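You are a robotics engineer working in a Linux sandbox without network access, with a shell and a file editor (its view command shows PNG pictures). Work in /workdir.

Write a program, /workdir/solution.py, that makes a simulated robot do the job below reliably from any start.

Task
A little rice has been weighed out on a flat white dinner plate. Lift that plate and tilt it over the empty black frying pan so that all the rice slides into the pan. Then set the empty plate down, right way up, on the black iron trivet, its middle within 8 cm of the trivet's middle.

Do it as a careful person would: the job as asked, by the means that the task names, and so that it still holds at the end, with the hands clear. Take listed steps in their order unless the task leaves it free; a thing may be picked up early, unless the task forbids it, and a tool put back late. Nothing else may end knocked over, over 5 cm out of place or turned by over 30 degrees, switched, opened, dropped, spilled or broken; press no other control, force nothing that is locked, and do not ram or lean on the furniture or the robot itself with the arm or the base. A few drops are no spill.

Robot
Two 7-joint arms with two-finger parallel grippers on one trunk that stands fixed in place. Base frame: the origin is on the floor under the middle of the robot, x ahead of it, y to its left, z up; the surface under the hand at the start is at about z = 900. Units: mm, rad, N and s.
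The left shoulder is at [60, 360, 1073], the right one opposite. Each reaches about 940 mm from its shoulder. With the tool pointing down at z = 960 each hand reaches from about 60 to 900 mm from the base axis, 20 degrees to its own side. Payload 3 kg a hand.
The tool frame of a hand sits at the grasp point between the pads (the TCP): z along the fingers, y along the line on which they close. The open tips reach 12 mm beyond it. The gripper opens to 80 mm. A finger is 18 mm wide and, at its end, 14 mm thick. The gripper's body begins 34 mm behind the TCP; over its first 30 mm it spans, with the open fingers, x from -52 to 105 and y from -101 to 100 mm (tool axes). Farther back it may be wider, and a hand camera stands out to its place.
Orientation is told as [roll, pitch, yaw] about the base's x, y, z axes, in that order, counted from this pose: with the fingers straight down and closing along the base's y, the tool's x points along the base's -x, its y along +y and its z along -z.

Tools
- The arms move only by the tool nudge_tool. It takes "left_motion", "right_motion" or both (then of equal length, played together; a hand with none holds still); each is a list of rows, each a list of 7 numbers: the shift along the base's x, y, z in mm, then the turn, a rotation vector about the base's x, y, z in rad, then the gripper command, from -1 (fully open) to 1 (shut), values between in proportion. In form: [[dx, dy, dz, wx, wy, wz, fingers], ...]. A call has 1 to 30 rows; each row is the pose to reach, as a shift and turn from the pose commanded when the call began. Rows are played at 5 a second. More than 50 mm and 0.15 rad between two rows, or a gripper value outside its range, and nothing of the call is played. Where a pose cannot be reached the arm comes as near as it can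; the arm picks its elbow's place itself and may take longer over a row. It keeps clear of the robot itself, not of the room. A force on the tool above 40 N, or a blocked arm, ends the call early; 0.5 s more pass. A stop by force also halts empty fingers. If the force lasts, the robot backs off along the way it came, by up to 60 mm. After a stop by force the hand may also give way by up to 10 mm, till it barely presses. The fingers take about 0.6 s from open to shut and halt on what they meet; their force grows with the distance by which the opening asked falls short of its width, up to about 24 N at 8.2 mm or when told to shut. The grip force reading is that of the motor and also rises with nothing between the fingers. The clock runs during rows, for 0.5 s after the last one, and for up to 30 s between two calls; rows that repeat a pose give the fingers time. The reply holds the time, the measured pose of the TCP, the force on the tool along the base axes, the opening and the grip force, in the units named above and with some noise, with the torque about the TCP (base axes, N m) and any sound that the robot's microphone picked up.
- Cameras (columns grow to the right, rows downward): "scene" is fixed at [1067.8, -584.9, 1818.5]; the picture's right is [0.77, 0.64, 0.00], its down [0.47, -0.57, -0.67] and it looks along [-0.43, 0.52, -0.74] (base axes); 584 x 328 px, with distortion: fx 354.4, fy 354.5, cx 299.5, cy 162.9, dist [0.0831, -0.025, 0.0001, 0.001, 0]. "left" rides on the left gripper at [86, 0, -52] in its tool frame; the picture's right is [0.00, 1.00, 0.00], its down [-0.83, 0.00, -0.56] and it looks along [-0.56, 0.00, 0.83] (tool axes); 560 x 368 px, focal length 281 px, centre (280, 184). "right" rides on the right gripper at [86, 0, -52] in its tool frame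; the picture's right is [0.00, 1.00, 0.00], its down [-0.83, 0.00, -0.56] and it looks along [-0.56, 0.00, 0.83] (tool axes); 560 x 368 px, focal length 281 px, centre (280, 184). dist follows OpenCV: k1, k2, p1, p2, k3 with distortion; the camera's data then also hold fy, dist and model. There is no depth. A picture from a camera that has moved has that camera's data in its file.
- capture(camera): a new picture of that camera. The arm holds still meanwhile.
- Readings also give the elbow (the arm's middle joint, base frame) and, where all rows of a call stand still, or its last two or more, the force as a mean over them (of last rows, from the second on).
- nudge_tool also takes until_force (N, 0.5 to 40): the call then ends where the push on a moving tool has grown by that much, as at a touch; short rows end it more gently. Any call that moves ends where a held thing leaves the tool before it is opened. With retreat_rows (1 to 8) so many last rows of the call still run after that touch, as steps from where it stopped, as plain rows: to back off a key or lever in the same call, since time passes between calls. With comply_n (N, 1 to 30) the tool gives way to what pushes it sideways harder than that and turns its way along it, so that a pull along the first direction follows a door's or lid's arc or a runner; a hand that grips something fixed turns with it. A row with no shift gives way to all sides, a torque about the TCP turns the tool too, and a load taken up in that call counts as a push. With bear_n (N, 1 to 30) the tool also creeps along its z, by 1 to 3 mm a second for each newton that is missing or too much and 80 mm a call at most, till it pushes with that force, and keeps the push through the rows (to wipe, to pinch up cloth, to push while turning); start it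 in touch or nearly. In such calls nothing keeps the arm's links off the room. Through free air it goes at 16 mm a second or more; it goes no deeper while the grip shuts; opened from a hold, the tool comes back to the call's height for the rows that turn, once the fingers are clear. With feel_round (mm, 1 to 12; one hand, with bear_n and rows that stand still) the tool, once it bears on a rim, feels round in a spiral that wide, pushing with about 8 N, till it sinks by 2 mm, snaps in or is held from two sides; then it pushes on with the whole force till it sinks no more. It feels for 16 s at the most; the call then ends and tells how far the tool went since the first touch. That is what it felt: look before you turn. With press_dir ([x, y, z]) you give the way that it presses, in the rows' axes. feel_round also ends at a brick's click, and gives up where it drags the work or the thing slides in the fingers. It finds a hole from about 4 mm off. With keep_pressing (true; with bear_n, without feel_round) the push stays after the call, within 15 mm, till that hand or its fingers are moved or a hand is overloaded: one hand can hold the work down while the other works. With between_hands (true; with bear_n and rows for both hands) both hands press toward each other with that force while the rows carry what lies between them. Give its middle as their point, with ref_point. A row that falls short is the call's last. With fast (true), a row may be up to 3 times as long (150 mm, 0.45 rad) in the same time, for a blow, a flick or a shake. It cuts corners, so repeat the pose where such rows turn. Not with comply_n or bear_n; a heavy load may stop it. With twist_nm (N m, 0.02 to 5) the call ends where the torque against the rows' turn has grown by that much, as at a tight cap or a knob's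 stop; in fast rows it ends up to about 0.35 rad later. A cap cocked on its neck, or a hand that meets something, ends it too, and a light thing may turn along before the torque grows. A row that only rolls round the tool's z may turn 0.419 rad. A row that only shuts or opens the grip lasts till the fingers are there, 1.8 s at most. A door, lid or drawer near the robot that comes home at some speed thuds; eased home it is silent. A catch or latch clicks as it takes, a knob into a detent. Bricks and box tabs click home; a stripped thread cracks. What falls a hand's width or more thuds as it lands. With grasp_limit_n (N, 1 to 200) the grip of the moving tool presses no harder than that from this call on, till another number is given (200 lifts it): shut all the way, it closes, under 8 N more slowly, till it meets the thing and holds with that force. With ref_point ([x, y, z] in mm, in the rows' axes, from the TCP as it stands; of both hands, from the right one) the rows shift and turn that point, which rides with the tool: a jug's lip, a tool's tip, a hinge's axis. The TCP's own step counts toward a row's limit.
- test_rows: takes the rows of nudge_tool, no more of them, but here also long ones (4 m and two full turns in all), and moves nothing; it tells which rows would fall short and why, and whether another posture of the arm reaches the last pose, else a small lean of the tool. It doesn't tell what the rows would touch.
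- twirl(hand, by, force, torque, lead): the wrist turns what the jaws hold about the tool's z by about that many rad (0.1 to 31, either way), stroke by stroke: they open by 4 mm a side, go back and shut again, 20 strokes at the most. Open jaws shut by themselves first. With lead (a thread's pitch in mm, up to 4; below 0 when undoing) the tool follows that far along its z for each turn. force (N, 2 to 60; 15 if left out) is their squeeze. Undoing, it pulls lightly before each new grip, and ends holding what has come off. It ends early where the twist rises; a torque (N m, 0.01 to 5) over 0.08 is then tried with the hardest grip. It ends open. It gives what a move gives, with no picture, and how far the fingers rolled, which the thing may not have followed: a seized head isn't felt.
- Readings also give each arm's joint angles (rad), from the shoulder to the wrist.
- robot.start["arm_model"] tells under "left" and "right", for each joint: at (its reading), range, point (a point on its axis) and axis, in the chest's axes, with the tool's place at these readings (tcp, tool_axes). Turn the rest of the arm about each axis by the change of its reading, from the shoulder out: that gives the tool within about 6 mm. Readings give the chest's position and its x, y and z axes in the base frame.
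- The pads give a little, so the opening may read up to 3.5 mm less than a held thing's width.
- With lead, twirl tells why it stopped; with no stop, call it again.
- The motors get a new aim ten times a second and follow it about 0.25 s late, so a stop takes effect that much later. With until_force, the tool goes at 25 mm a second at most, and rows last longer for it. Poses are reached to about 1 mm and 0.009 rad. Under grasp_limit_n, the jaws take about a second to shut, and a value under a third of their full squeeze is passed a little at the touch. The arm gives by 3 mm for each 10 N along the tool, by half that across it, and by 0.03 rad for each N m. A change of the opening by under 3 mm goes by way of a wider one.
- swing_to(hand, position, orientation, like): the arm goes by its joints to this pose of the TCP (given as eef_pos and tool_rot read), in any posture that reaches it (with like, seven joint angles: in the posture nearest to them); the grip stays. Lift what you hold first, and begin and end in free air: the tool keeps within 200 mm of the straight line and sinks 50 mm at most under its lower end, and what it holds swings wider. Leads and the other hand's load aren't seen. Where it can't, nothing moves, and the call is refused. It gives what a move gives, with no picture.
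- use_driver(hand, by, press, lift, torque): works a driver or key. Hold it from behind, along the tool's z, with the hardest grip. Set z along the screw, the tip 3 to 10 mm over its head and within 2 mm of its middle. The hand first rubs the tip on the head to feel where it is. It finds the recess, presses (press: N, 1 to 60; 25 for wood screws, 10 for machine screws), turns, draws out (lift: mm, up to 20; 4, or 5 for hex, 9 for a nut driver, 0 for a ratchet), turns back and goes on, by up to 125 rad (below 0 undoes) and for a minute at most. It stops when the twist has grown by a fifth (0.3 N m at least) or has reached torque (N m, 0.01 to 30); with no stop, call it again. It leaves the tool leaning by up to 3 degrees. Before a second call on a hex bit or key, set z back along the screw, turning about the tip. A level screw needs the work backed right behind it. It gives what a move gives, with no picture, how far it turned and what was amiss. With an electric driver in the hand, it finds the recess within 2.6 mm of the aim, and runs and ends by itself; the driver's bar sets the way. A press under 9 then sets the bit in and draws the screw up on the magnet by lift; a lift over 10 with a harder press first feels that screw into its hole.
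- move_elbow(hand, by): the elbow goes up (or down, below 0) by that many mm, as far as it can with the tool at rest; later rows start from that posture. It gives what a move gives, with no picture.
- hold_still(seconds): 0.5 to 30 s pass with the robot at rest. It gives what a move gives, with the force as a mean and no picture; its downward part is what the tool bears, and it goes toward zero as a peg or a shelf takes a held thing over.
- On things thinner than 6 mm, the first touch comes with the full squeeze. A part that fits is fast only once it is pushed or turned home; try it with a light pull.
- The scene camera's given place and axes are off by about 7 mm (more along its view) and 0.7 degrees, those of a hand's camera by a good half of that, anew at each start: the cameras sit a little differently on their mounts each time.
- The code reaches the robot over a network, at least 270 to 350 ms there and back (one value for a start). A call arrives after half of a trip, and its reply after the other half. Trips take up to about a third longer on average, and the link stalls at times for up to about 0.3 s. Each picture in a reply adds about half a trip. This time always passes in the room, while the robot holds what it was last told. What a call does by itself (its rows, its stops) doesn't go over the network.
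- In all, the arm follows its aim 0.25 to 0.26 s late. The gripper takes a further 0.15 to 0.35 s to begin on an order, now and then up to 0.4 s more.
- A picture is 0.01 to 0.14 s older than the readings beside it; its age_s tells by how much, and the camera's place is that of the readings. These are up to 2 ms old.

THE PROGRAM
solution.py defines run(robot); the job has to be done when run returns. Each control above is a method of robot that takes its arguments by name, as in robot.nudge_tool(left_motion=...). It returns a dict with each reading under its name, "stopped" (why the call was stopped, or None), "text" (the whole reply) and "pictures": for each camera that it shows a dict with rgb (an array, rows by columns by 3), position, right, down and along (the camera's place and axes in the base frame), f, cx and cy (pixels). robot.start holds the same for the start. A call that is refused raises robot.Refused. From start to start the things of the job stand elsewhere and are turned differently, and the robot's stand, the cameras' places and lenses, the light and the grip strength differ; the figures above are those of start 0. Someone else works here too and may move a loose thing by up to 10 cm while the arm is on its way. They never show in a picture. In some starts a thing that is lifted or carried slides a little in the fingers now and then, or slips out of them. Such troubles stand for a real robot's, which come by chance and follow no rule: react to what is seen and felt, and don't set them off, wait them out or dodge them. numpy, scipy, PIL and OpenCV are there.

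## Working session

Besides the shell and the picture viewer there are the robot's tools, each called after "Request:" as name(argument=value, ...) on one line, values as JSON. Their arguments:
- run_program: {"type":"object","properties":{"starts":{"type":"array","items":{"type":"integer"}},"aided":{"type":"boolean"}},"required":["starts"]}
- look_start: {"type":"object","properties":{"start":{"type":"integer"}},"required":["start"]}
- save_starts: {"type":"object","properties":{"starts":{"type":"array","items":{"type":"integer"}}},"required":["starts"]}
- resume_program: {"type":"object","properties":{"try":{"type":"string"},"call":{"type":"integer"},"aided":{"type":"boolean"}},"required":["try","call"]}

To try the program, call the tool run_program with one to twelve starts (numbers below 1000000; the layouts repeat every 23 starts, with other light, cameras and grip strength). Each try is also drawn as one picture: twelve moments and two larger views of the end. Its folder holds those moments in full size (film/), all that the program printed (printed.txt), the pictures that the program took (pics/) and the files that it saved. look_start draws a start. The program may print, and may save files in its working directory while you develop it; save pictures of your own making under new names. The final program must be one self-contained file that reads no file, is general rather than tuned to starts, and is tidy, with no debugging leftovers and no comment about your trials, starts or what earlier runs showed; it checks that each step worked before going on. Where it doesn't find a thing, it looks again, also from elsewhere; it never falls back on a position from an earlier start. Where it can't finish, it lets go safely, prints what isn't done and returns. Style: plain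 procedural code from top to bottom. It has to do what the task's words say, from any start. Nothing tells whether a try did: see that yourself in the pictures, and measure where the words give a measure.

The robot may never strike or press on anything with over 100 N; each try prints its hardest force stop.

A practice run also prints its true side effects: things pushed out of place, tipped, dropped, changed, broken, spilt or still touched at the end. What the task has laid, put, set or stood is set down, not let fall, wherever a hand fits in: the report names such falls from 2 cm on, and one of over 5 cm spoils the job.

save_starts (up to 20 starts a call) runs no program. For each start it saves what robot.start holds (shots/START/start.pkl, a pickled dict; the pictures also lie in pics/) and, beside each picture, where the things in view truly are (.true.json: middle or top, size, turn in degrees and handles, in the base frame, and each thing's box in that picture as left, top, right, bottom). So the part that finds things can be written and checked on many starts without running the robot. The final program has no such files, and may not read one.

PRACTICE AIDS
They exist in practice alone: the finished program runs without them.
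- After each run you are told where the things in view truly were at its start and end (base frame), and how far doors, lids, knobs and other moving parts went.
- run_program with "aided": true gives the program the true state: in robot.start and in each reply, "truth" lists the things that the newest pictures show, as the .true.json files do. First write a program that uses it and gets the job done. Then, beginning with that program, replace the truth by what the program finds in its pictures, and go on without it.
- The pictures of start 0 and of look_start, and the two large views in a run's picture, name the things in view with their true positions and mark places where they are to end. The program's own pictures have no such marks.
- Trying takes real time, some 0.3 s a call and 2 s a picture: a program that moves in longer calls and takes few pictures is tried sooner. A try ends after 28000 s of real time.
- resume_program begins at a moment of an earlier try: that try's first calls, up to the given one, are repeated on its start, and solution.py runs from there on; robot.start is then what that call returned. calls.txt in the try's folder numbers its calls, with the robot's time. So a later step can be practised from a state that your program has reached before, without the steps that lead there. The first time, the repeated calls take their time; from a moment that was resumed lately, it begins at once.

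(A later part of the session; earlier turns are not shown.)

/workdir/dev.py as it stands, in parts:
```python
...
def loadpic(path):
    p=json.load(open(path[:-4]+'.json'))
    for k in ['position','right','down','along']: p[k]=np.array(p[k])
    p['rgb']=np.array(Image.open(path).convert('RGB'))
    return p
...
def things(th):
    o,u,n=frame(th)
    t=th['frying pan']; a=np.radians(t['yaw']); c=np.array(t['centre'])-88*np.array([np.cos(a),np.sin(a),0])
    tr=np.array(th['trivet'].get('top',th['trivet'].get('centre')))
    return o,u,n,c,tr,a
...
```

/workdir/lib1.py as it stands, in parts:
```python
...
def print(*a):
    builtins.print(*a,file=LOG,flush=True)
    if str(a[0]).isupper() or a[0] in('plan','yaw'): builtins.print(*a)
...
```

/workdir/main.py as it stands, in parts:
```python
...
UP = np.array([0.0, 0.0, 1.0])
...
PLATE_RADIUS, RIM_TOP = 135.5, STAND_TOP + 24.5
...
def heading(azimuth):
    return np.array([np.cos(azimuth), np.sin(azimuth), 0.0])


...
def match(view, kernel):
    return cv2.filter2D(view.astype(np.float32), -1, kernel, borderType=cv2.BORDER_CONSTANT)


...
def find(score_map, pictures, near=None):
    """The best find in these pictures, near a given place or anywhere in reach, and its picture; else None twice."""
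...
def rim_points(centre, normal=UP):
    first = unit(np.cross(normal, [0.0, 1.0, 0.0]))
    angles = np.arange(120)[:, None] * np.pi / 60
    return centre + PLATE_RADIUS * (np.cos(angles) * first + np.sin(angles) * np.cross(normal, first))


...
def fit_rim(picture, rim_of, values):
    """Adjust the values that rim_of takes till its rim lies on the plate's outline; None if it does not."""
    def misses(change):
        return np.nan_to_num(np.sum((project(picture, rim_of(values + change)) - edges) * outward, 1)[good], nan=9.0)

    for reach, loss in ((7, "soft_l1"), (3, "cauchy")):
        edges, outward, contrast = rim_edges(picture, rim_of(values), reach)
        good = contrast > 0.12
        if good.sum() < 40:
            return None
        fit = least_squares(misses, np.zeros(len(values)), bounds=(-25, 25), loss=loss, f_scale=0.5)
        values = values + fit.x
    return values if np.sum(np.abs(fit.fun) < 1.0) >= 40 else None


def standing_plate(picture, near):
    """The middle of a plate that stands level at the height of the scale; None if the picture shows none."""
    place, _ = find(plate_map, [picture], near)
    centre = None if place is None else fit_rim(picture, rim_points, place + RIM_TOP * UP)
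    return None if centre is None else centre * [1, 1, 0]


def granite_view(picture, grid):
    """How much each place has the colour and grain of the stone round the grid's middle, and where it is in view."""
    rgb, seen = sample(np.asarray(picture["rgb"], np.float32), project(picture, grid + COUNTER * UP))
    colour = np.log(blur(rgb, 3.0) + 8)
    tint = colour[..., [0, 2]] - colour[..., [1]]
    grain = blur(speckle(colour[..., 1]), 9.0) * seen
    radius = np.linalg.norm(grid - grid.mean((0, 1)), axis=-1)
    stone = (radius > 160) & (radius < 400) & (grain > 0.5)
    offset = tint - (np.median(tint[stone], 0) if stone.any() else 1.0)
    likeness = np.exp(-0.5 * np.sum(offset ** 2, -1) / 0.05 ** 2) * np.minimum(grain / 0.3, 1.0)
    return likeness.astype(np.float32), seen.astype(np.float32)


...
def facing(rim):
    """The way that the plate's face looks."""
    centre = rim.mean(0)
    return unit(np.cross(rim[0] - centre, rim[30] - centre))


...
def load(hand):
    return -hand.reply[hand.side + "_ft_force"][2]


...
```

View /workdir/m0.png

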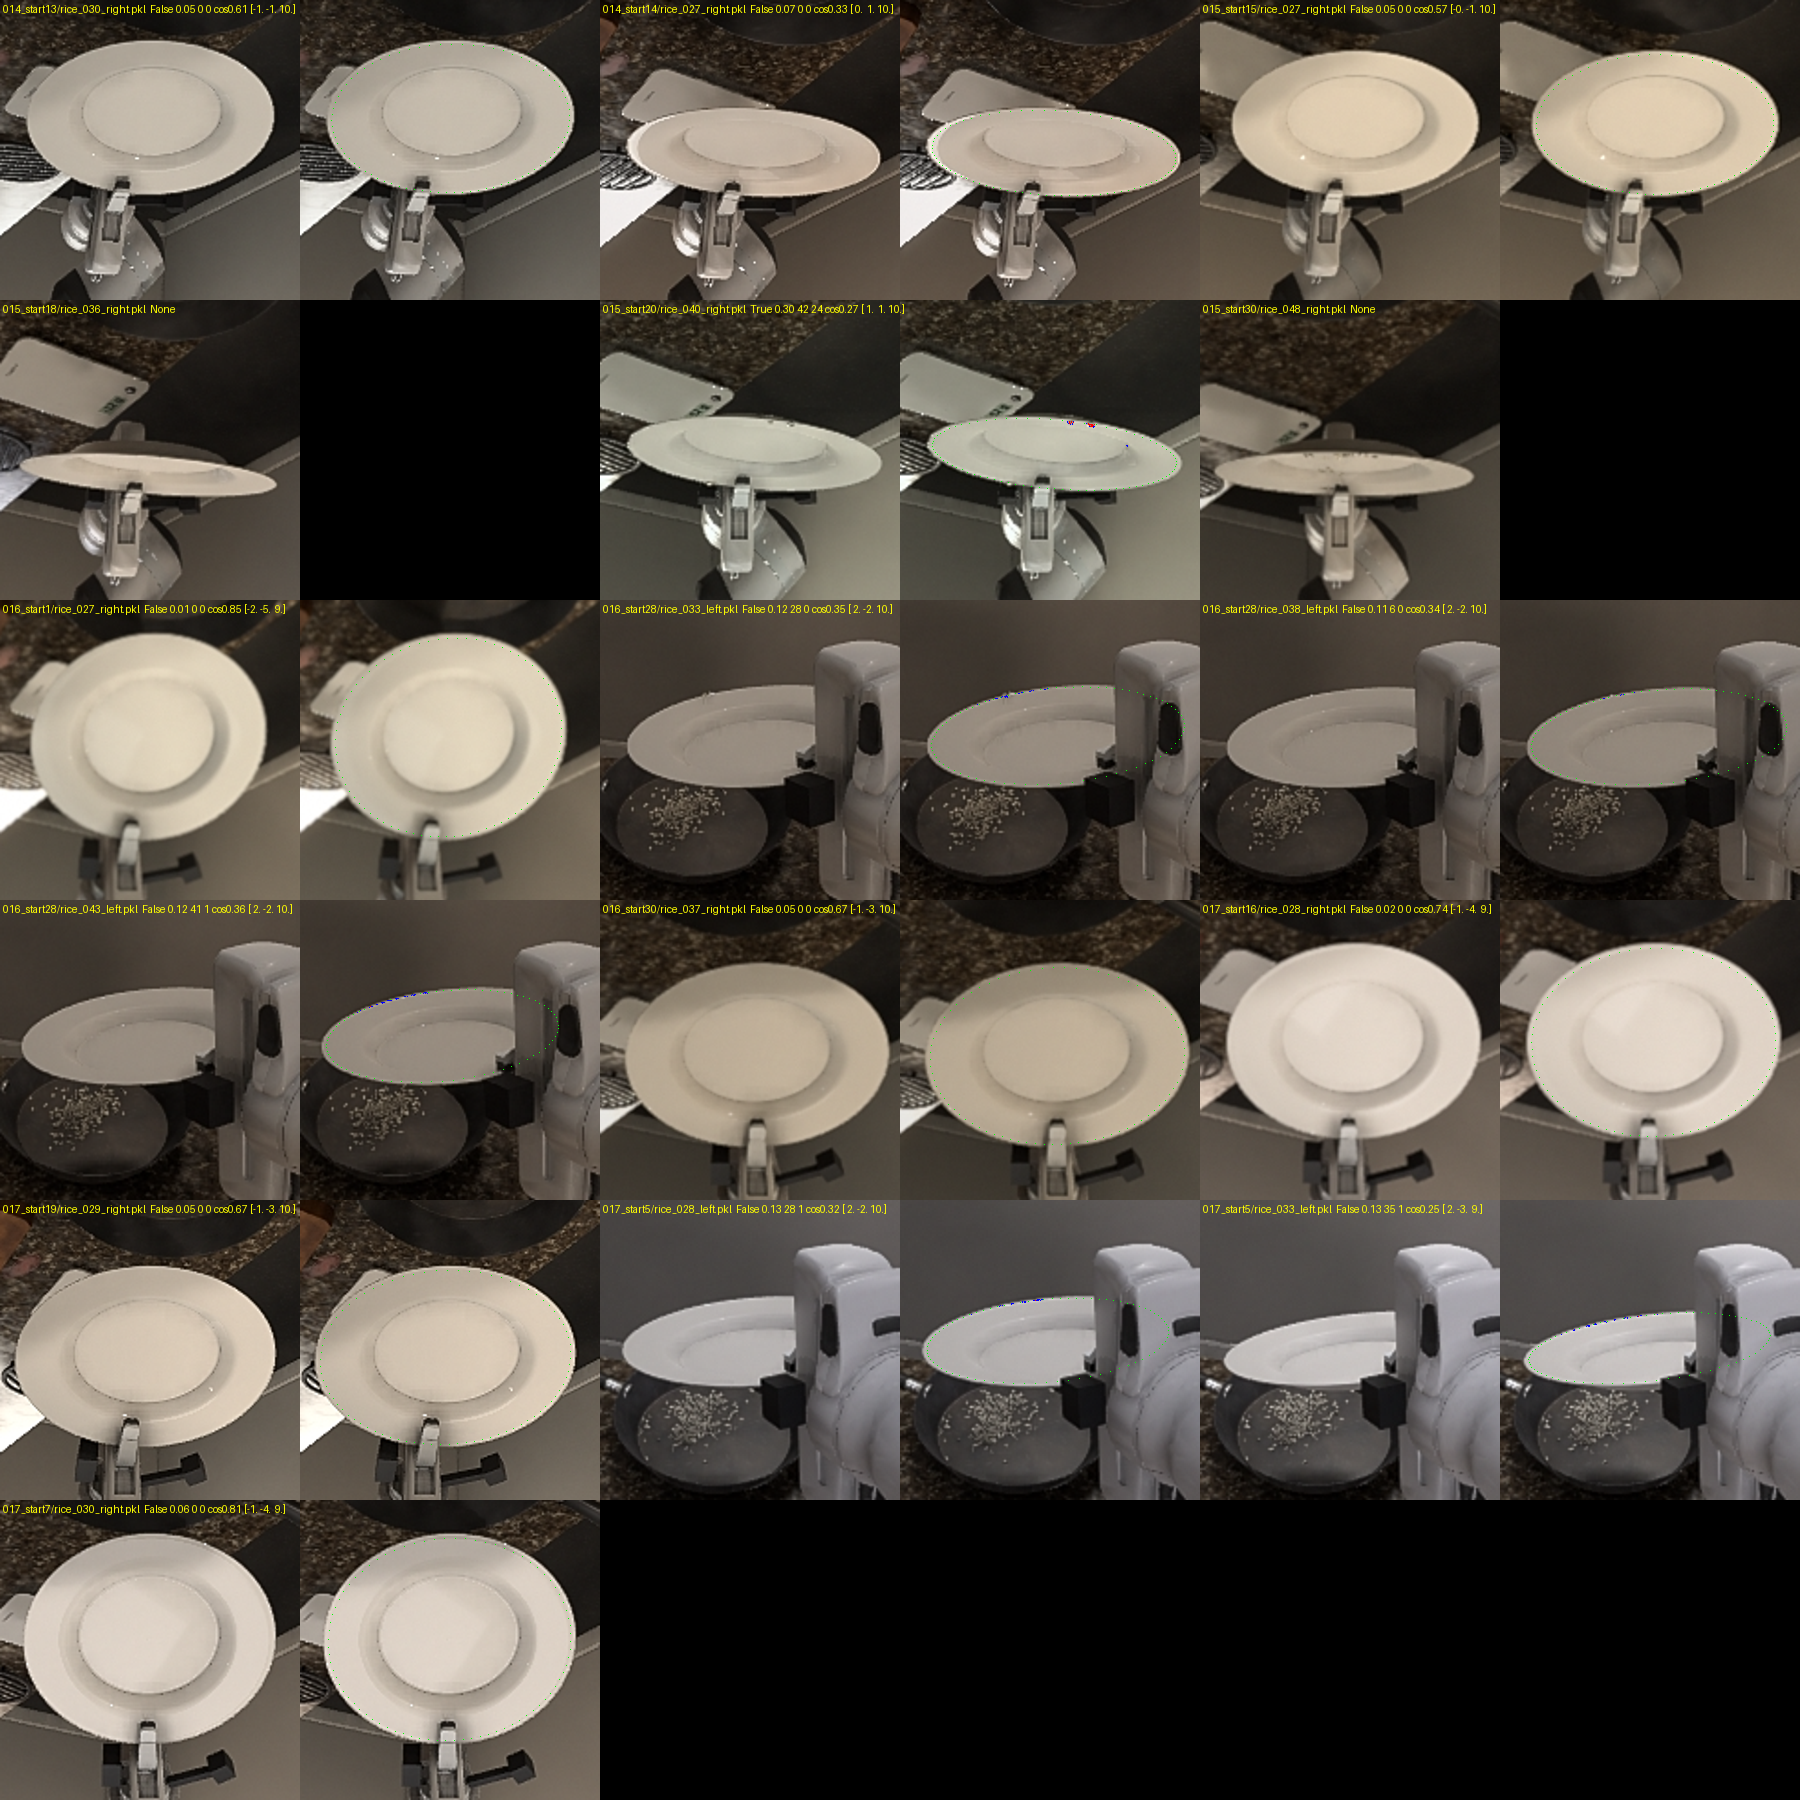

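Request:
run_program(starts=[17,16,4,11,12,2,22], aided=true)

```text
start 17: the program ran to its end; ended at 84 s after 61 calls; force stops 0; side effects: frying pan was pushed out of place; picture: runs/018_start17/film.png
truly, at the start (base frame, mm): dinner plate middle [699.0, 79.0, 930.0], turned -135.0 degrees; frying pan middle [578.0, -281.0, 943.0], turned -45.0 degrees; trivet top [924.0, 275.0, 918.0], turned -30.0 degrees; chilli middle [820.0, -141.0, 939.0], turned 25.0 degrees; kitchen scale middle [686.0, 92.0, 909.0], turned -135.0 degrees; kitchen scale tare button middle [586.0, 114.0, 919.0], slid to -0.0 (shut 0.0, open 2.0)
truly, at the end (base frame, mm): dinner plate middle [554.0, -186.0, 912.0], turned -169.0 degrees; frying pan middle [561.0, -478.0, 943.0], turned -28.0 degrees; trivet top [924.0, 275.0, 918.0], turned -30.0 degrees; kitchen scale tare button middle [586.0, 114.0, 919.0], slid to -0.0 (shut 0.0, open 2.0); kitchen scale middle [686.0, 92.0, 909.0], turned -135.0 degrees; trivet middle [924.0, 275.0, 909.0], turned -30.0 degrees
truly, parts that move: kitchen scale tare button slides from 0 (shut) to 2 (open) mm: -0 at the start, -0 to -0 on the way, -0 at the end; left crockery cupboard door turns from 0 (shut) to 108 (open) degrees: 0 at the start, 0 to 0 on the way, 0 at the end
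approach; pour 104; MOVED frying pan [-17.2 -52.7   0. ]
pour 96; MOVED frying pan [ -6.8 -41.8   0. ]
pour 90; MOVED frying pan [ -2.4 -37.1   0. ]
pour 84; MOVED frying pan [  0.2 -34.3   0. ]
pour 84; MOVED frying pan [ -0.2 -36.7   0. ]
MOVED frying pan [-2.6 -4.6  0. ]
MOVED frying pan [ -3.5 -10.7   0. ]
LOWERED BACK; Not done: pouring the rice and setting the plate on the trivet, because the pan is not seen any more.

start 16: the program ran to its end; ended at 94 s after 48 calls; force stops 0; side effects: none; picture: runs/018_start16/film.png
truly, at the start (base frame, mm): dinner plate middle [734.0, 115.0, 930.0], turned -135.0 degrees; frying pan middle [614.0, -246.0, 943.0], turned -45.0 degrees; trivet top [973.0, 331.0, 918.0], turned 55.0 degrees
truly, at the end (base frame, mm): dinner plate middle [968.0, 327.0, 930.0], turned -136.0 degrees; frying pan middle [614.0, -246.0, 943.0], turned -45.0 degrees; trivet top [973.0, 331.0, 918.0], turned 55.0 degrees; trivet middle [973.0, 331.0, 909.0], turned 55.0 degrees; kitchen scale middle [721.0, 127.0, 909.0], turned -135.0 degrees; kitchen scale tare button middle [622.0, 149.0, 919.0], slid to -0.0 (shut 0.0, open 2.0)
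truly, parts that move: kitchen scale tare button slides from 0 (shut) to 2 (open) mm: -0 at the start, -0 to -0 on the way, -0 at the end; left crockery cupboard door turns from 0 (shut) to 108 (open) degrees: 0 at the start, 0 to 0 on the way, 0 at the end
approach; pour 100; rice False; Done.

start 4: the program ran to its end; ended at 101 s after 53 calls; force stops 0; side effects: none; picture: runs/018_start4/film.png
truly, at the start (base frame, mm): dinner plate middle [663.0, 115.0, 930.0], turned -135.0 degrees; frying pan middle [432.0, -195.0, 943.0], turned 134.0 degrees; trivet top [905.0, 331.0, 918.0], turned -14.0 degrees; kitchen scale middle [651.0, 127.0, 909.0], turned -135.0 degrees
truly, at the end (base frame, mm): dinner plate middle [885.0, 349.0, 930.0], turned -135.0 degrees; frying pan middle [432.0, -195.0, 943.0], turned 134.0 degrees; trivet top [905.0, 331.0, 918.0], turned -14.0 degrees; trivet middle [905.0, 331.0, 909.0], turned -14.0 degrees; kitchen scale middle [651.0, 127.0, 909.0], turned -135.0 degrees; kitchen scale tare button middle [551.0, 149.0, 919.0], slid to -0.0 (shut 0.0, open 2.0)
truly, parts that move: kitchen scale tare button slides from 0 (shut) to 2 (open) mm: -0 at the start, -0 to -0 on the way, -0 at the end; left crockery cupboard door turns from 0 (shut) to 108 (open) degrees: 0 at the start, 0 to 0 on the way, 0 at the end
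approach; pour 100; pour 100; rice False; Done.

start 11: the program ran to its end; ended at 105 s after 51 calls; force stops 0; side effects: none; picture: runs/018_start11/film.png
truly, at the start (base frame, mm): dinner plate middle [663.0, 115.0, 930.0], turned -135.0 degrees; frying pan middle [439.0, -207.0, 943.0], turned -66.0 degrees; trivet top [882.0, 317.0, 918.0], turned 2.0 degrees; chilli middle [785.0, -106.0, 939.0], turned 25.0 degrees; kitchen scale middle [651.0, 127.0, 909.0], turned -135.0 degrees
truly, at the end (base frame, mm): dinner plate middle [878.0, 316.0, 930.0], turned -135.0 degrees; frying pan middle [439.0, -207.0, 943.0], turned -66.0 degrees; trivet top [882.0, 317.0, 918.0], turned 2.0 degrees; trivet middle [882.0, 317.0, 909.0], turned 2.0 degrees; kitchen scale middle [651.0, 127.0, 909.0], turned -135.0 degrees
truly, parts that move: kitchen scale tare button slides from 0 (shut) to 2 (open) mm: -0 at the start, -0 to -0 on the way, -0 at the end; left crockery cupboard door turns from 0 (shut) to 108 (open) degrees: 0 at the start, 0 to 0 on the way, 0 at the end
approach; pour 104; pour 104; rice False; Done.

start 12: the program ran to its end; ended at 166 s after 93 calls; force stops 0; side effects: none; picture: runs/018_start12/film.png
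truly, at the start (base frame, mm): dinner plate middle [663.0, 44.0, 930.0], turned -135.0 degrees; frying pan middle [394.0, -274.0, 943.0], turned -130.0 degrees; trivet top [878.0, 294.0, 918.0], turned 126.0 degrees; chilli middle [785.0, -177.0, 939.0], turned 25.0 degrees; kitchen scale middle [651.0, 57.0, 909.0], turned -135.0 degrees
truly, at the end (base frame, mm): dinner plate middle [876.0, 293.0, 930.0], turned 180.0 degrees; frying pan middle [393.0, -276.0, 943.0], turned -130.0 degrees; trivet top [878.0, 294.0, 918.0], turned 126.0 degrees; trivet middle [878.0, 294.0, 909.0], turned 126.0 degrees; kitchen scale middle [651.0, 57.0, 909.0], turned -135.0 degrees
truly, parts that move: kitchen scale tare button slides from 0 (shut) to 2 (open) mm: -0 at the start, -0 to 1.2 on the way, -0 at the end; left crockery cupboard door turns from 0 (shut) to 108 (open) degrees: 0 at the start, 0 to 0 on the way, 0 at the end
approach; approach; pour 104; pour 104; rice False; approach; Done.

start 2: the program ran to its end; ended at 106 s after 50 calls; force stops 0; side effects: none; picture: runs/018_start2/film.png
truly, at the start (base frame, mm): dinner plate middle [663.0, 115.0, 930.0], turned -135.0 degrees; frying pan middle [462.0, -305.0, 943.0], turned -63.0 degrees; trivet top [868.0, 313.0, 918.0], turned 45.0 degrees; kitchen scale middle [651.0, 127.0, 909.0], turned -135.0 degrees
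truly, at the end (base frame, mm): dinner plate middle [855.0, 320.0, 930.0], turned -135.0 degrees; frying pan middle [462.0, -305.0, 943.0], turned -63.0 degrees; trivet top [868.0, 313.0, 918.0], turned 45.0 degrees; trivet middle [868.0, 313.0, 909.0], turned 45.0 degrees; kitchen scale middle [651.0, 127.0, 909.0], turned -135.0 degrees
truly, parts that move: kitchen scale tare button slides from 0 (shut) to 2 (open) mm: -0 at the start, -0 to -0 on the way, -0 at the end; left crockery cupboard door turns from 0 (shut) to 108 (open) degrees: 0 at the start, 0 to 0 on the way, 0 at the end
approach; pour 104; pour 104; rice False; Done.

start 22: the program ran to its end; ended at 96 s after 46 calls; force stops 0; side effects: none; picture: runs/018_start22/film.png
truly, at the start (base frame, mm): dinner plate middle [734.0, 115.0, 930.0], turned -135.0 degrees; frying pan middle [566.0, -234.0, 943.0], turned -57.0 degrees; trivet top [955.0, 349.0, 918.0], turned 99.0 degrees; kitchen scale middle [721.0, 127.0, 909.0], turned -135.0 degrees
truly, at the end (base frame, mm): dinner plate middle [957.0, 347.0, 930.0], turned -136.0 degrees; frying pan middle [566.0, -234.0, 943.0], turned -57.0 degrees; trivet top [956.0, 348.0, 918.0], turned 99.0 degrees; trivet middle [956.0, 348.0, 909.0], turned 99.0 degrees; kitchen scale middle [722.0, 127.0, 909.0], turned -135.0 degrees; kitchen scale tare button middle [622.0, 149.0, 919.0], slid to -0.0 (shut 0.0, open 2.0)
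truly, parts that move: kitchen scale tare button slides from 0 (shut) to 2 (open) mm: -0 at the start, -0 to -0 on the way, -0 at the end; left crockery cupboard door turns from 0 (shut) to 108 (open) degrees: 0 at the start, 0 to 0 on the way, 0 at the end
approach; pour 104; rice False; Done.
```

```bash
cd /workdir; sed -n '/ 16 grip/,$p' runs/018_start17/log.txt | cut -c1-170 | grep -v "test:"; echo; grep -v "test:" runs/018_start12/log.txt | sed -n '/  7 appr/,$p' | cut -c1-190; grep -h -A1 -B1 HELD runs/018_start{16,4,11,2,22}/log.txt | grep -v RICE | cut -c1-130
```

```text
 16 grip_deep        t 33.8 [612. 208. 932.] pit   4 Fz -0.2 T-0.59 w 8.8 f 25 | tilt  3 dist  99.4 side -1
 17 lift_plate       t 36.4 [612. 208. 974.] pit  -3 Fz -6.5 T-0.64 w11.0 f 25 | tilt 11 dist 108.2 side -2
 18 lift_plate       t 39.1 [ 611.  208. 1041.] pit  -6 Fz -6.0 T-0.66 w11.0 f 25 | tilt  7 dist 108.5 side -2
      HELD (7, 111)
 20 lift_plate       t 41.5 [ 611.  208. 1041.] pit  -6 Fz -5.9 T-0.66 w11.0 f 25 | tilt  7 dist 108.5 side -2
 23 go_over_pan      t 46.5 [ 593.   40. 1043.] pit  -6 Fz -0.6 T-0.34 w11.0 f 25 | tilt 34 dist 135.7 side-47
MOVED frying pan [-17.2 -52.7   0. ]
      find pan_map ['024_right'] (array([ 498., -276.]), '024_right') err[-0.6 -4.6]
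 29 go_over_pan      t 50.8 [ 542.    8. 1043.] pit  -6 Fz -2.8 T-0.29 w 9.8 f 25 | tilt 35 dist 136.3 side-45
MOVED frying pan [ -6.8 -41.8   0. ]
      find pan_map ['030_right'] (array([ 492., -318.]), '030_right') err[ 0.2 -4.7]
 36 go_over_pan      t 55.0 [ 519.  -27. 1044.] pit  -6 Fz -2.7 T-0.25 w 8.6 f 25 | tilt 35 dist 137.0 side-45
MOVED frying pan [ -2.4 -37.1   0. ]
      find pan_map ['037_right'] (array([ 489., -357.]), '037_right') err[-0.4 -6.6]
 44 go_over_pan      t 59.7 [ 514.  -60. 1044.] pit  -6 Fz -1.6 T-0.18 w 7.4 f 25 | tilt 35 dist 138.0 side-45
MOVED frying pan [  0.2 -34.3   0. ]
      find pan_map ['045_right'] (array([ 489., -393.]), '045_right') err[-0.6 -8.3]
 52 go_over_pan      t 64.3 [ 520.  -97. 1044.] pit  -6 Fz -1.6 T-0.24 w 7.0 f 25 | tilt 34 dist 138.5 side-45
MOVED frying pan [ -0.2 -36.7   0. ]
      find pan_map ['053_right'] (array([ 489., -432.]), '053_right') err[ -0.4 -10.6]
 54 put_back         t 66.8 [ 520.  -96. 1066.] pit  -6 Fz  1.7 T-0.59 w 0.0 f 19 | tilt 16 dist 172.5 side-50 stopped in row 3 (left hand): the held thing left the tool;
MOVED frying pan [-2.6 -4.6  0. ]
 55 put_back         t 71.1 [ 597.  220. 1112.] pit   5 Fz  0.4 T-0.00 w 0.0 f 19 | tilt  0 dist 454.1 side315
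MOVED frying pan [ -3.5 -10.7   0. ]
 56 lower_back       t 74.6 [598. 219. 969.] pit   8 Fz -0.1 T-0.00 w 0.0 f 20 | tilt  0 dist 411.5 side314
 57 lower_back       t 77.0 [598. 219. 938.] pit   8 Fz -0.9 T 0.01 w 0.0 f 20 | tilt  0 dist 408.5 side314
 58 withdraw         t 79.0 [598. 219. 938.] pit   8 Fz  0.0 T-0.00 w18.0 f  0 | tilt  0 dist 408.6 side315
 59 withdraw         t 81.2 [563. 255. 948.] pit   8 Fz -1.2 T-0.01 w18.0 f  0 | tilt  0 dist 442.3 side315
 61 withdraw         t 83.6 [ 552.  264. 1047.] pit   8 Fz  0.6 T 0.03 w18.0 f  0 | tilt  0 dist 470.4 side313

  7 approach_plate   t 17.4 [552. 155. 951.] pit  12 Fz -0.6 T 0.04 w16.1 f  0 | tilt  0 dist 158.6 side  3
      find plate_map ['008_right'] (array([662.4,  29.5]), '008_right') err[ -0.6 -14.5]
      find plate_map ['009_scene'] (array([641.4,  29.5]), '009_scene') err[-21.6 -14.5]
 10 draw_plate_out   t 21.4 [580. 126. 942.] pit  12 Fz  1.1 T 0.04 w15.9 f  0 | tilt  0 dist 116.9 side  2 stopped in row 10 (left hand): the force on the tool changed by as much as was ask
 11 withdraw         t 23.8 [580. 126. 943.] pit  12 Fz  2.0 T 0.01 w17.8 f  0 | tilt  0 dist 117.6 side  2
 12 withdraw         t 26.0 [544. 161. 957.] pit  12 Fz -0.9 T 0.01 w17.8 f  0 | tilt  0 dist 169.0 side  1
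 14 withdraw         t 28.3 [ 534.  170. 1057.] pit  12 Fz -0.6 T-0.04 w17.8 f  0 | tilt  0 dist 220.6 side  1
 15 approach_plate   t 30.9 [ 467.  113. 1192.] pit  45 Fz  0.3 T-0.00 w80.0 f  0 | tilt  0 dist 334.4 side-87
      find plate_map ['018_left'] (array([659.4,  44.5]), '018_left') err[-3.6  0.5]
      standing [664.9  44.5   0. ] err[1.9 0.5]
      find plate_map ['016_right'] (array([664.9,  44.5]), '016_right') err[1.9 0.5]
      find plate_map ['017_scene'] (array([664.9,  44.5]), '017_scene') err[1.9 0.5]
 19 approach_plate   t 35.4 [551. 156. 951.] pit  12 Fz -0.5 T 0.01 w16.0 f  0 | tilt  0 dist 159.7 side  2
      find plate_map ['020_right'] (array([664.9,  44.5]), '020_right') err[1.9 0.5]
      find plate_map ['021_scene'] (array([664.9,  44.5]), '021_scene') err[1.9 0.5]
 22 draw_plate_out   t 39.1 [583. 126. 944.] pit  12 Fz  0.6 T 0.04 w16.0 f  0 | tilt  0 dist 115.5 side  3
 23 draw_plate_out   t 40.9 [583. 126. 944.] pit  12 Fz -0.4 T-0.04 w 2.8 f 21 | tilt  1 dist 116.1 side  2
 24 draw_plate_out   t 43.5 [560. 192. 944.] pit  12 Fz  0.4 T-0.01 w 2.8 f 21 | tilt  1 dist 116.0 side  3
 25 grip_deep        t 45.3 [560. 192. 944.] pit  12 Fz -0.1 T-0.00 w17.3 f  0 | tilt  0 dist 116.2 side  3
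 26 grip_deep        t 46.7 [562. 191. 935.] pit   3 Fz -1.2 T 0.04 w17.3 f  0 | tilt  0 dist 114.1 side  3
 27 grip_deep        t 48.7 [574. 179. 933.] pit   3 Fz  1.7 T-0.02 w17.3 f  0 | tilt  0 dist  98.6 side  3
 28 grip_deep        t 50.3 [574. 178. 933.] pit   4 Fz -0.6 T-0.50 w 9.6 f 21 | tilt  1 dist  99.5 side  3
 29 lift_plate       t 52.9 [574. 179. 973.] pit  -2 Fz -5.0 T-0.52 w11.8 f 21 | tilt 12 dist 107.8 side  2
 30 lift_plate       t 55.5 [ 574.  179. 1041.] pit  -5 Fz -5.6 T-0.65 w11.5 f 21 | tilt 10 dist 108.5 side  2
      HELD (9, 108)
 32 lift_plate       t 57.7 [ 575.  179. 1041.] pit  -5 Fz -6.4 T-0.66 w11.5 f 21 | tilt 10 dist 108.3 side  2
 34 go_over_pan      t 62.6 [ 544.   -6. 1044.] pit  -5 Fz -6.2 T-0.65 w12.1 f 21 | tilt 11 dist 108.4 side  1
      find pan_map ['035_right'] (array([ 456., -195.]), '035_right') err[ 5.4 11.6]
 37 go_over_pan      t 65.4 [ 560.   32. 1044.] pit  -5 Fz -5.3 T-0.63 w12.1 f 21 | tilt 11 dist 108.0 side  1
      find pan_map ['038_right'] (array([ 456., -198.]), '038_right') err[5.4 8.6]
 39 pour_rice        t 69.9 [ 526.  -36. 1120.] pit  45 Fz -6.6 T-0.38 w 7.0 f 21 | tilt 49 dist 109.8 side  1
 40 pour_rice        t 75.7 [ 449. -192. 1178.] pit 104 Fz -5.1 T 0.09 w 3.2 f 21 | tilt 91 dist 110.2 side  1
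 41 pour_rice        t 78.5 [ 451. -190. 1177.] pit 104 Fz -4.8 T-0.23 w 3.2 f 20 | tilt101 dist 127.7 side  1
 42 pour_rice        t 82.9 [ 541.   -8. 1157.] pit  25 Fz -5.9 T-0.39 w 9.0 f 21 | tilt 50 dist 131.0 side  2
      HELD (49, 125)
      RICE False
      find trivet_map ['044_right', '045_scene'] (array([885., 300.]), '045_scene') err[7. 6.]
 46 set_on_trivet    t 87.3 [ 571.   68. 1161.] pit  25 Fz  0.3 T-0.05 w 0.1 f 16 | tilt  6 dist 233.7 side  7 heard: click stopped in row 9 (left hand): the held thing left the tool; the co
 47 withdraw         t 89.1 [ 571.   67. 1160.] pit  25 Fz -0.7 T-0.00 w18.0 f  0 | tilt  5 dist 234.2 side  6
 48 withdraw         t 91.3 [ 566.  112. 1183.] pit  25 Fz -0.9 T 0.02 w18.0 f  0 | tilt  5 dist 271.4 side  8
 50 withdraw         t 93.6 [ 561.  126. 1283.] pit  25 Fz -0.4 T 0.02 w18.0 f  0 | tilt  5 dist 369.5 side  5
 51 plate_on_trivet  t 97.6 [ 768.  474. 1189.] pit  45 Fz -0.3 T 0.01 w80.2 f  0 | tilt  5 dist 573.4 side261
      find plate_map ['052_left'] None 
      standing None 
      find plate_map ['053_scene'] None 
      standing None 
 54 approach_plate   t102.8 [ 442.  180. 1191.] pit  45 Fz -0.2 T-0.01 w80.2 f  0 | tilt  5 dist 339.2 side 39
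      find plate_map ['057_left'] None 
      standing None 
      find plate_map ['055_right', '056_scene', '057_left'] (array([585.,  21.]), '055_right') err[11. 24.]
 58 approach_plate   t106.6 [ 386.   88. 1190.] pit  45 Fz -0.4 T-0.01 w80.2 f  0 | tilt  5 dist 328.4 side-67
      find plate_map ['061_left'] (array([576.,  -6.]), '061_left') err[ 2. -3.]
      standing [572.2   3.3   0. ] err[-1.8  6.3]
      find plate_map ['059_right'] (array([584.2,  18.3]), '059_right') err[10.2 21.3]
      find plate_map ['060_scene'] (array([578.2,   0.3]), '060_scene') err[4.2 3.3]
 62 approach_plate   t111.1 [457. 112. 951.] pit  12 Fz  0.1 T-0.01 w16.0 f  0 | tilt  5 dist 164.4 side  1
      find plate_map ['063_right'] (array([587.2,  18.3]), '063_right') err[13.2 21.3]
      find plate_map ['064_scene'] (array([578.2,   3.3]), '064_scene') err[4.2 6.3]
 65 draw_plate_out   t114.7 [491.  83. 943.] pit  12 Fz  0.0 T-0.01 w16.0 f  0 | tilt  5 dist 119.3 side  3
 66 draw_plate_out   t116.5 [491.  82. 943.] pit  12 Fz -0.2 T 0.10 w 2.9 f 21 | tilt  5 dist 119.3 side  3
 67 draw_plate_out   t118.1 [480. 109. 943.] pit  12 Fz  0.2 T 0.06 w 2.7 f 21 | tilt  3 dist 119.0 side  4 heard: click
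 68 grip_deep        t119.9 [480. 109. 943.] pit  12 Fz -0.4 T-0.00 w17.9 f  0 | tilt  3 dist 119.0 side  3
 69 grip_deep        t121.2 [482. 108. 936.] pit   3 Fz  0.1 T-0.03 w18.0 f  0 | tilt  3 dist 116.9 side  3
 70 grip_deep        t123.3 [494.  97. 934.] pit   3 Fz  0.6 T-0.00 w18.0 f  0 | tilt  3 dist 100.7 side  3
 71 grip_deep        t125.0 [494.  97. 933.] pit   3 Fz  1.2 T-0.44 w 8.4 f 21 | tilt  4 dist 100.9 side  3
 72 lift_plate       t128.4 [494.  95. 973.] pit  -3 Fz -8.3 T-0.61 w11.3 f 22 | tilt 11 dist 107.5 side  4
 73 lift_plate       t131.0 [ 494.   96. 1040.] pit  -5 Fz -6.3 T-0.66 w12.0 f 21 | tilt  9 dist 107.3 side  5
      HELD (8, 105)
 75 lift_plate       t133.4 [ 494.   96. 1040.] pit  -5 Fz -6.1 T-0.57 w12.0 f 21 | tilt  9 dist 107.3 side  5
      find trivet_map ['076_right', '077_scene'] (array([879., 300.]), '077_scene') err[1. 6.]
 78 set_on_trivet    t138.0 [ 526.   65. 1159.] pit  25 Fz -6.0 T-0.49 w 9.7 f 21 | tilt 35 dist 109.0 side  5
      LANDING -44 edge -144
 80 set_on_trivet    t143.4 [ 843.  333. 1149.] pit  25 Fz -6.0 T-0.52 w 9.6 f 21 | tilt 35 dist 109.1 side  6
      find trivet_map ['081_left', '082_right', '083_scene'] (array([879., 303.]), '083_scene') err[1. 9.]
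 84 land_plate       t147.8 [ 818.  360. 1019.] pit   5 Fz -6.7 T-0.59 w10.7 f 22 | tilt 18 dist 108.8 side  5
 85 land_plate       t151.6 [801. 375. 949.] pit   7 Fz -4.6 T-0.37 w 4.8 f 21 | tilt  3 dist 110.2 side  5
 86 land_plate       t154.0 [801. 374. 938.] pit   7 Fz -2.8 T-0.39 w 3.5 f 20 | tilt  0 dist 110.4 side  6 stopped in row 8 (left hand): the force on the tool changed by as much as was aske
 87 land_plate       t155.4 [801. 374. 938.] pit   7 Fz -2.8 T-0.39 w 3.5 f 21 | tilt  0 dist 110.4 side  6
 88 withdraw         t157.7 [801. 374. 938.] pit   7 Fz -0.7 T 0.01 w18.2 f  0 | tilt  0 dist 110.4 side  6
 89 withdraw         t159.9 [765. 408. 946.] pit   7 Fz -0.3 T 0.01 w18.2 f  0 | tilt  0 dist 161.0 side  5
 91 withdraw         t162.2 [ 756.  420. 1046.] pit   7 Fz  0.5 T 0.00 w18.2 f  0 | tilt  0 dist 210.1 side  7
 92 plate_on_trivet  t165.0 [ 678.  371. 1190.] pit  45 Fz -0.9 T 0.03 w79.9 f  0 | tilt  0 dist 335.5 side-83
      find plate_map ['093_left'] (array([873., 294.]), '093_left') err[-3.  1.]
      standing [878.  293.9   0. ] err[2.  0.9]
 18 lift_plate       t 38.8 [ 645.  244. 1042.] pit  -6 Fz -6.6 T-0.69 w10.6 f 30 | tilt  9 dist 116.9 side -0
      HELD (10, 115)
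 20 lift_plate       t 41.0 [ 645.  244. 1042.] pit  -6 Fz -6.7 T-0.70 w10.6 f 30 | tilt  9 dist 117.1 side -0
--
 29 pour_rice        t 63.6 [ 583.   53. 1156.] pit  25 Fz -5.8 T-0.65 w 4.7 f 30 | tilt 26 dist 125.1 side  0
      HELD (26, 125)
--
 18 lift_plate       t 39.5 [ 580.  247. 1041.] pit  -6 Fz -6.5 T-0.64 w 8.0 f 33 | tilt 14 dist 100.0 side  5
      HELD (-14, 94)
 20 lift_plate       t 42.0 [ 580.  247. 1041.] pit  -6 Fz -5.1 T-0.59 w 7.9 f 33 | tilt 14 dist  99.9 side  5
--
 34 pour_rice        t 68.5 [ 553.  -22. 1156.] pit  25 Fz -6.5 T-0.57 w 7.0 f 33 | tilt 17 dist 101.5 side  5
      HELD (17, 90)
--
 18 lift_plate       t 38.6 [ 578.  247. 1040.] pit  -6 Fz -7.0 T-0.63 w10.5 f 23 | tilt  4 dist 107.0 side  4
      HELD (4, 108)
 20 lift_plate       t 41.4 [ 578.  247. 1040.] pit  -6 Fz -6.2 T-0.66 w10.5 f 23 | tilt  4 dist 107.0 side  4
--
 30 pour_rice        t 67.5 [ 491.   63. 1156.] pit  25 Fz -6.3 T-0.58 w 7.5 f 23 | tilt 33 dist 122.4 side  4
      HELD (32, 117)
--
 18 lift_plate       t 40.3 [ 574.  246. 1042.] pit  -6 Fz -7.1 T-0.62 w10.3 f 26 | tilt  9 dist  99.6 side  1
      HELD (-9, 97)
 20 lift_plate       t 42.8 [ 574.  246. 1042.] pit  -6 Fz -5.7 T-0.60 w10.3 f 25 | tilt  9 dist 100.2 side  0
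--
 31 pour_rice        t 70.7 [ 514.  -46. 1155.] pit  25 Fz -6.3 T-0.56 w 6.7 f 24 | tilt 23 dist 106.1 side  0
      HELD (23, 107)
--
 18 lift_plate       t 38.0 [ 653.  231. 1041.] pit  -6 Fz -6.3 T-0.61 w 8.0 f 32 | tilt 14 dist 100.3 side -0
      HELD (-14, 122)
 20 lift_plate       t 40.3 [ 653.  231. 1041.] pit  -6 Fz -6.4 T-0.60 w 8.0 f 32 | tilt 14 dist 100.2 side -0
--
 27 pour_rice        t 63.7 [ 583.   38. 1155.] pit  25 Fz -6.4 T-0.59 w 6.7 f 32 | tilt 15 dist 101.4 side -1
      HELD (15, 104)
```

View /workdir/runs/018_start12/film.png

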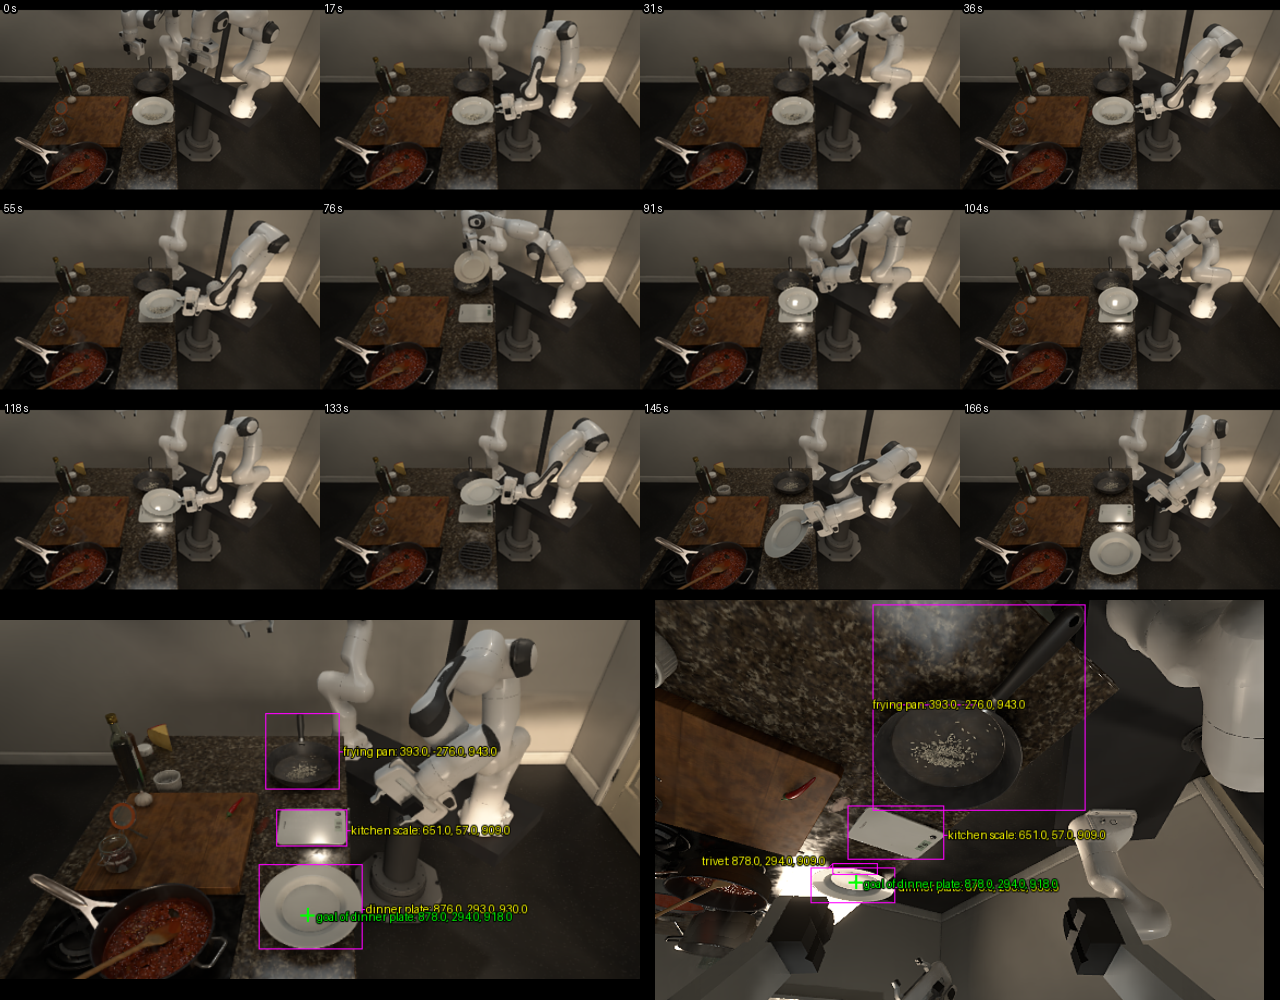

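```bash
cd /workdir && cat > t9.py <<'E'
import re,sys,glob
for d in sum([sorted(glob.glob(g)) for g in sys.argv[1:]],[]):
    out=[];F=0
    for l in open(d+'/log.txt'):
        m=re.match(r' *(\d+) (\w+) +t *([\d.]+) .* pit *(-?\d+) .* w *([\d.]+) f *(\d+) \| tilt *(\d+) dist *([\d.]+)',l)
        if m and int(m[6])>10 and m[2] not in('draw_plate_out',):
            F=F or m[6]; s=f"{m[2][:2]}{m[4]}:{float(m[8]):.0f}"
            if not(out and out[-1].startswith('la') and s.startswith('la')): out.append(s)
    print(d[5:],'f',F,' '.join(out))
E
python t9.py 'runs/01[45678]_*'
```

```text
014_start13 f 20 ta12:112 ta12:112 ta4:101 ta-3:108 ta-6:108 go-6:109 go-6:108 po45:110 po104:111 po104:112 po94:113 po-6:115 se-6:115 se-6:115 la-3:115 se-6:115 la-3:115
014_start14 f 33 ta12:117 ta12:117 ta4:100 ta-3:100 ta-6:100 go-6:107 po45:108 po104:108 po104:109 po94:110 po-6:110 se-6:109 se-6:109 la-3:109
015_start15 f 22 ta12:114 ta12:114 ta4:99 ta-3:107 ta-6:107 go-6:107 po45:109 po104:109 po104:111 po94:110 po-6:113 se-6:113 se-6:114 la-3:114
015_start16 f 30 ta12:120 ta12:119 ta4:101 ta-3:101 ta-6:204
015_start17 f 25 ta12:116 ta12:116 ta4:100 ta-3:107 ta-6:203
015_start18 f 32 ta12:115 ta12:114 ta4:100 ta-3:100 ta-6:100 go-6:100 go-6:100 po45:100 po104:100 po104:100 po94:101 po-6:102 se-6:101 se-6:102 la-3:102
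015_start19 f 0 
015_start20 f 28 ta12:120 ta12:120 ta4:101 ta-3:100 ta-6:101 go-6:101 po45:101 po96:103 po96:103 po94:103 po-6:105 se-6:105 se-6:105 la-3:105
015_start21 f 26 ta12:115 ta12:115 ta4:100 ta-3:107 ta-6:107 go-6:107 po45:108 po104:110 po104:112 po94:112 re84:113 re84:116 re84:201 re84:242
015_start22 f 0 
015_start28 f 44 ta12:117 ta12:117 ta4:128 ta-3:127 ta-6:127 go-6:127 go-6:127 po45:127 po104:127 po104:128 po94:127 re84:128 re84:128 re84:200 re84:242
015_start30 f 46 ta12:119 ta12:118 ta4:102 ta-3:102 ta-6:102 go-6:102 go-6:102 po45:102 po90:102 po90:102 po90:102 po-6:104 se-6:104 se-6:104 la-3:104
016_start1 f 23 gr4:99 ta-3:107 ta-6:107 go-6:108 po45:108 po104:113 po104:115 po25:116 se25:116 se25:116 la5:117
016_start16 f 0 
016_start19 f 0 
016_start28 f 44 gr4:101 ta-3:101 ta-6:101 go-6:102 go-6:102 po45:102 po104:102 po104:102 po25:103 po103:106 po104:106 po104:106 po25:110 po104:123 po104:123 po104:126 po25:127 se25:128 se25:127 la5:127
016_start30 f 45 gr4:101 ta-3:101 ta-6:101 go-6:101 go-6:101 po45:102 po90:102 po90:102 po25:103 se25:103 se25:103 la5:103 gr5:101 ta-2:100 ta-6:100 se25:100 se25:101 la6:101 se25:102 la5:100
016_start7 f 0 
017_start16 f 30 gr4:100 ta-3:100 ta-6:101 go-6:105 po45:108 po100:110 po100:114 po25:115 se25:115 se25:114 la5:114
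017_start17 f 25 gr4:101 ta-3:108 ta-5:134 go-6:176
017_start19 f 39 gr4:102 ta-3:102 ta-6:102 go-6:102 go-6:102 po45:102 po104:101 po104:102 po25:102 se25:106 se25:107 la5:107
017_start5 f 27 gr4:100 ta-3:100 ta-6:101 go-6:100 po45:101 po104:101 po104:102 po25:103 po104:104 po104:104 po104:108 po25:109 se25:108 se25:108 la5:108
017_start7 f 25 gr4:101 ta-3:108 ta-6:108 go-6:110 po45:110 po90:110 po90:113 po25:113 se25:118 se25:118 la5:122
018_start11 f 23 gr4:99 li-3:107 li-6:107 li-6:107 go-6:107 go-6:107 po45:108 po104:108 po104:121 po25:122 se25:122 se25:122 la5:122
018_start12 f 21 gr4:100 li-2:108 li-5:108 li-5:108 go-5:108 go-5:108 po45:110 po104:110 po104:128 po25:131 se25:234 gr3:101 li-3:108 li-5:107 li-5:107 se25:109 se25:109 la5:109
018_start16 f 30 gr4:100 li-3:109 li-6:117 li-6:117 go-6:117 po45:119 po100:118 po100:125 po25:125 se25:125 se25:125 la5:125
018_start17 f 25 gr4:99 li-3:108 li-6:108 li-6:108 go-6:136 go-6:136 go-6:137 go-6:138 go-6:138 pu-6:172 pu5:454 lo8:412 lo8:408
018_start2 f 25 gr4:100 li-3:100 li-6:100 li-6:100 go-6:101 go-6:101 po45:102 po104:102 po104:105 po25:106 se25:106 se25:106 la5:106
018_start22 f 32 gr4:100 li-3:101 li-6:100 li-6:100 go-6:100 po45:100 po104:101 po104:101 po25:101 se25:102 se25:102 la5:102
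018_start4 f 33 gr4:101 li-3:101 li-6:100 li-6:100 go-6:101 go-6:101 po45:101 po100:101 po100:102 po25:102 se25:102 se25:102 la5:102
```

```bash
cd /workdir && cp main.py main_018.py && python - <<'E'
s=open('main.py').read()
def rep(a,b):
    global s
    assert s.count(a)==1,a
    s=s.replace(a,b)
a=s.index('def standing_plate'); b=s.index('def granite_view')
s=s[:a]+'''def lying_plate(picture, near):
    """The rim of a plate that lies about level near this place; None if the picture shows none."""
    def rim_of(values):
        return rim_points(values[:3], UP + np.radians([*values[3:], 0.0]))

    place, _ = find(plate_map, [picture], near)
    values = None if place is None else fit_rim(picture, rim_of, np.r_[place + RIM_TOP * UP, 0.0, 0.0])
    return None if values is None else rim_of(values)


'''+s[b:]
rep('for reach, loss in ((7, "soft_l1"), (3, "cauchy")):','for reach, loss in ((8, "soft_l1"), (6, "soft_l1"), (3, "cauchy")):')
open('main.py','w').write(s)
E
cat > t7.py <<'E'
from main import *
import dev,glob,re,os,json
np.set_printoptions(precision=1,suppress=True,linewidth=200)
def show(f,o,n):
    p=dev.loadpic(f); r=lying_plate(p,o)
    if r is None: print(f,None); return
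    print(f,(r.mean(0)-o)[:2],'z %.1f near %.1f'%(r.mean(0)[2]-RIM_TOP,r[np.argmin(r@n)][2]-RIM_TOP),'tilt %.1f'%np.degrees(np.arccos(facing(r)[2])))
for d in sorted(glob.glob('runs/01[678]_start*')):
    i=int(d.split('start')[1]); s,th=dev.load(i); o,u,n=dev.things(th)[:3]
    show(glob.glob(d+'/pics/007_*.png')[0],o,n)
n=heading(-np.pi/4)
for f in sorted(glob.glob('runs/017_start17/pics/0[34]*_left.png')): show(f,np.array([590,-3,0.]),n)
for f in sorted(glob.glob('runs/018_start12/pics/0[567]*_left.png')): show(f,np.array([574,-3,0.]),n)
E
python t7.py
```

```text
runs/016_start1/pics/007_left.png [-0.7  2.6] z -4.5 near -4.8 tilt 0.5
runs/016_start16/pics/007_left.png [-1.3 -2.3] z 6.2 near 5.8 tilt 0.3
runs/016_start19/pics/007_left.png [ 4.1 -4.3] z 3.4 near 3.0 tilt 0.4
runs/016_start28/pics/007_right.png [-0.9 -3.6] z -0.3 near -0.5 tilt 0.1
runs/016_start30/pics/007_left.png [-4.9 -2.6] z 2.5 near 2.3 tilt 0.1
runs/016_start7/pics/007_left.png [ 3.2 -3.5] z 4.3 near 3.9 tilt 0.4
runs/017_start16/pics/007_left.png [-1.4 -2.3] z 6.0 near 5.6 tilt 0.3
runs/017_start17/pics/007_left.png [ 1.5 -2.9] z 2.2 near 1.7 tilt 0.5
runs/017_start19/pics/007_left.png [ 4.5 -4.4] z 3.2 near 2.7 tilt 0.5
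runs/017_start5/pics/007_right.png [-1.2  0.4] z 3.1 near 3.5 tilt 0.3
runs/017_start7/pics/007_left.png [ 3.1 -3.4] z 3.9 near 3.6 tilt 0.4
runs/018_start11/pics/007_left.png [ 4.6 -1.3] z -1.3 near -1.2 tilt 0.3
runs/018_start12/pics/007_left.png [1.9 0.9] z -5.3 near -5.1 tilt 0.3
runs/018_start16/pics/007_left.png [-1.4 -2.2] z 6.3 near 6.0 tilt 0.3
runs/018_start17/pics/007_left.png [ 1.3 -2.8] z 2.3 near 1.7 tilt 0.5
runs/018_start2/pics/007_left.png [-1.4  0.8] z 2.7 near 3.4 tilt 0.5
runs/018_start22/pics/007_left.png [ 2.9 -5.4] z 13.4 near 11.3 tilt 1.0
runs/018_start4/pics/007_left.png [4.3 4.4] z -0.8 near 0.0 tilt 0.6
runs/017_start17/pics/036_left.png None
runs/017_start17/pics/040_left.png [ 4.7 -4.9] z -9.9 near -7.5 tilt 10.9
runs/017_start17/pics/044_left.png [ 4.7 -4.9] z -9.9 near -7.5 tilt 11.0
runs/017_start17/pics/048_left.png [ 4.8 -4.9] z -10.0 near -7.6 tilt 11.0
runs/018_start12/pics/065_left.png None
runs/018_start12/pics/070_left.png None
runs/018_start12/pics/074_left.png [3.  1.8] z -1.0 near -6.0 tilt 5.2
```

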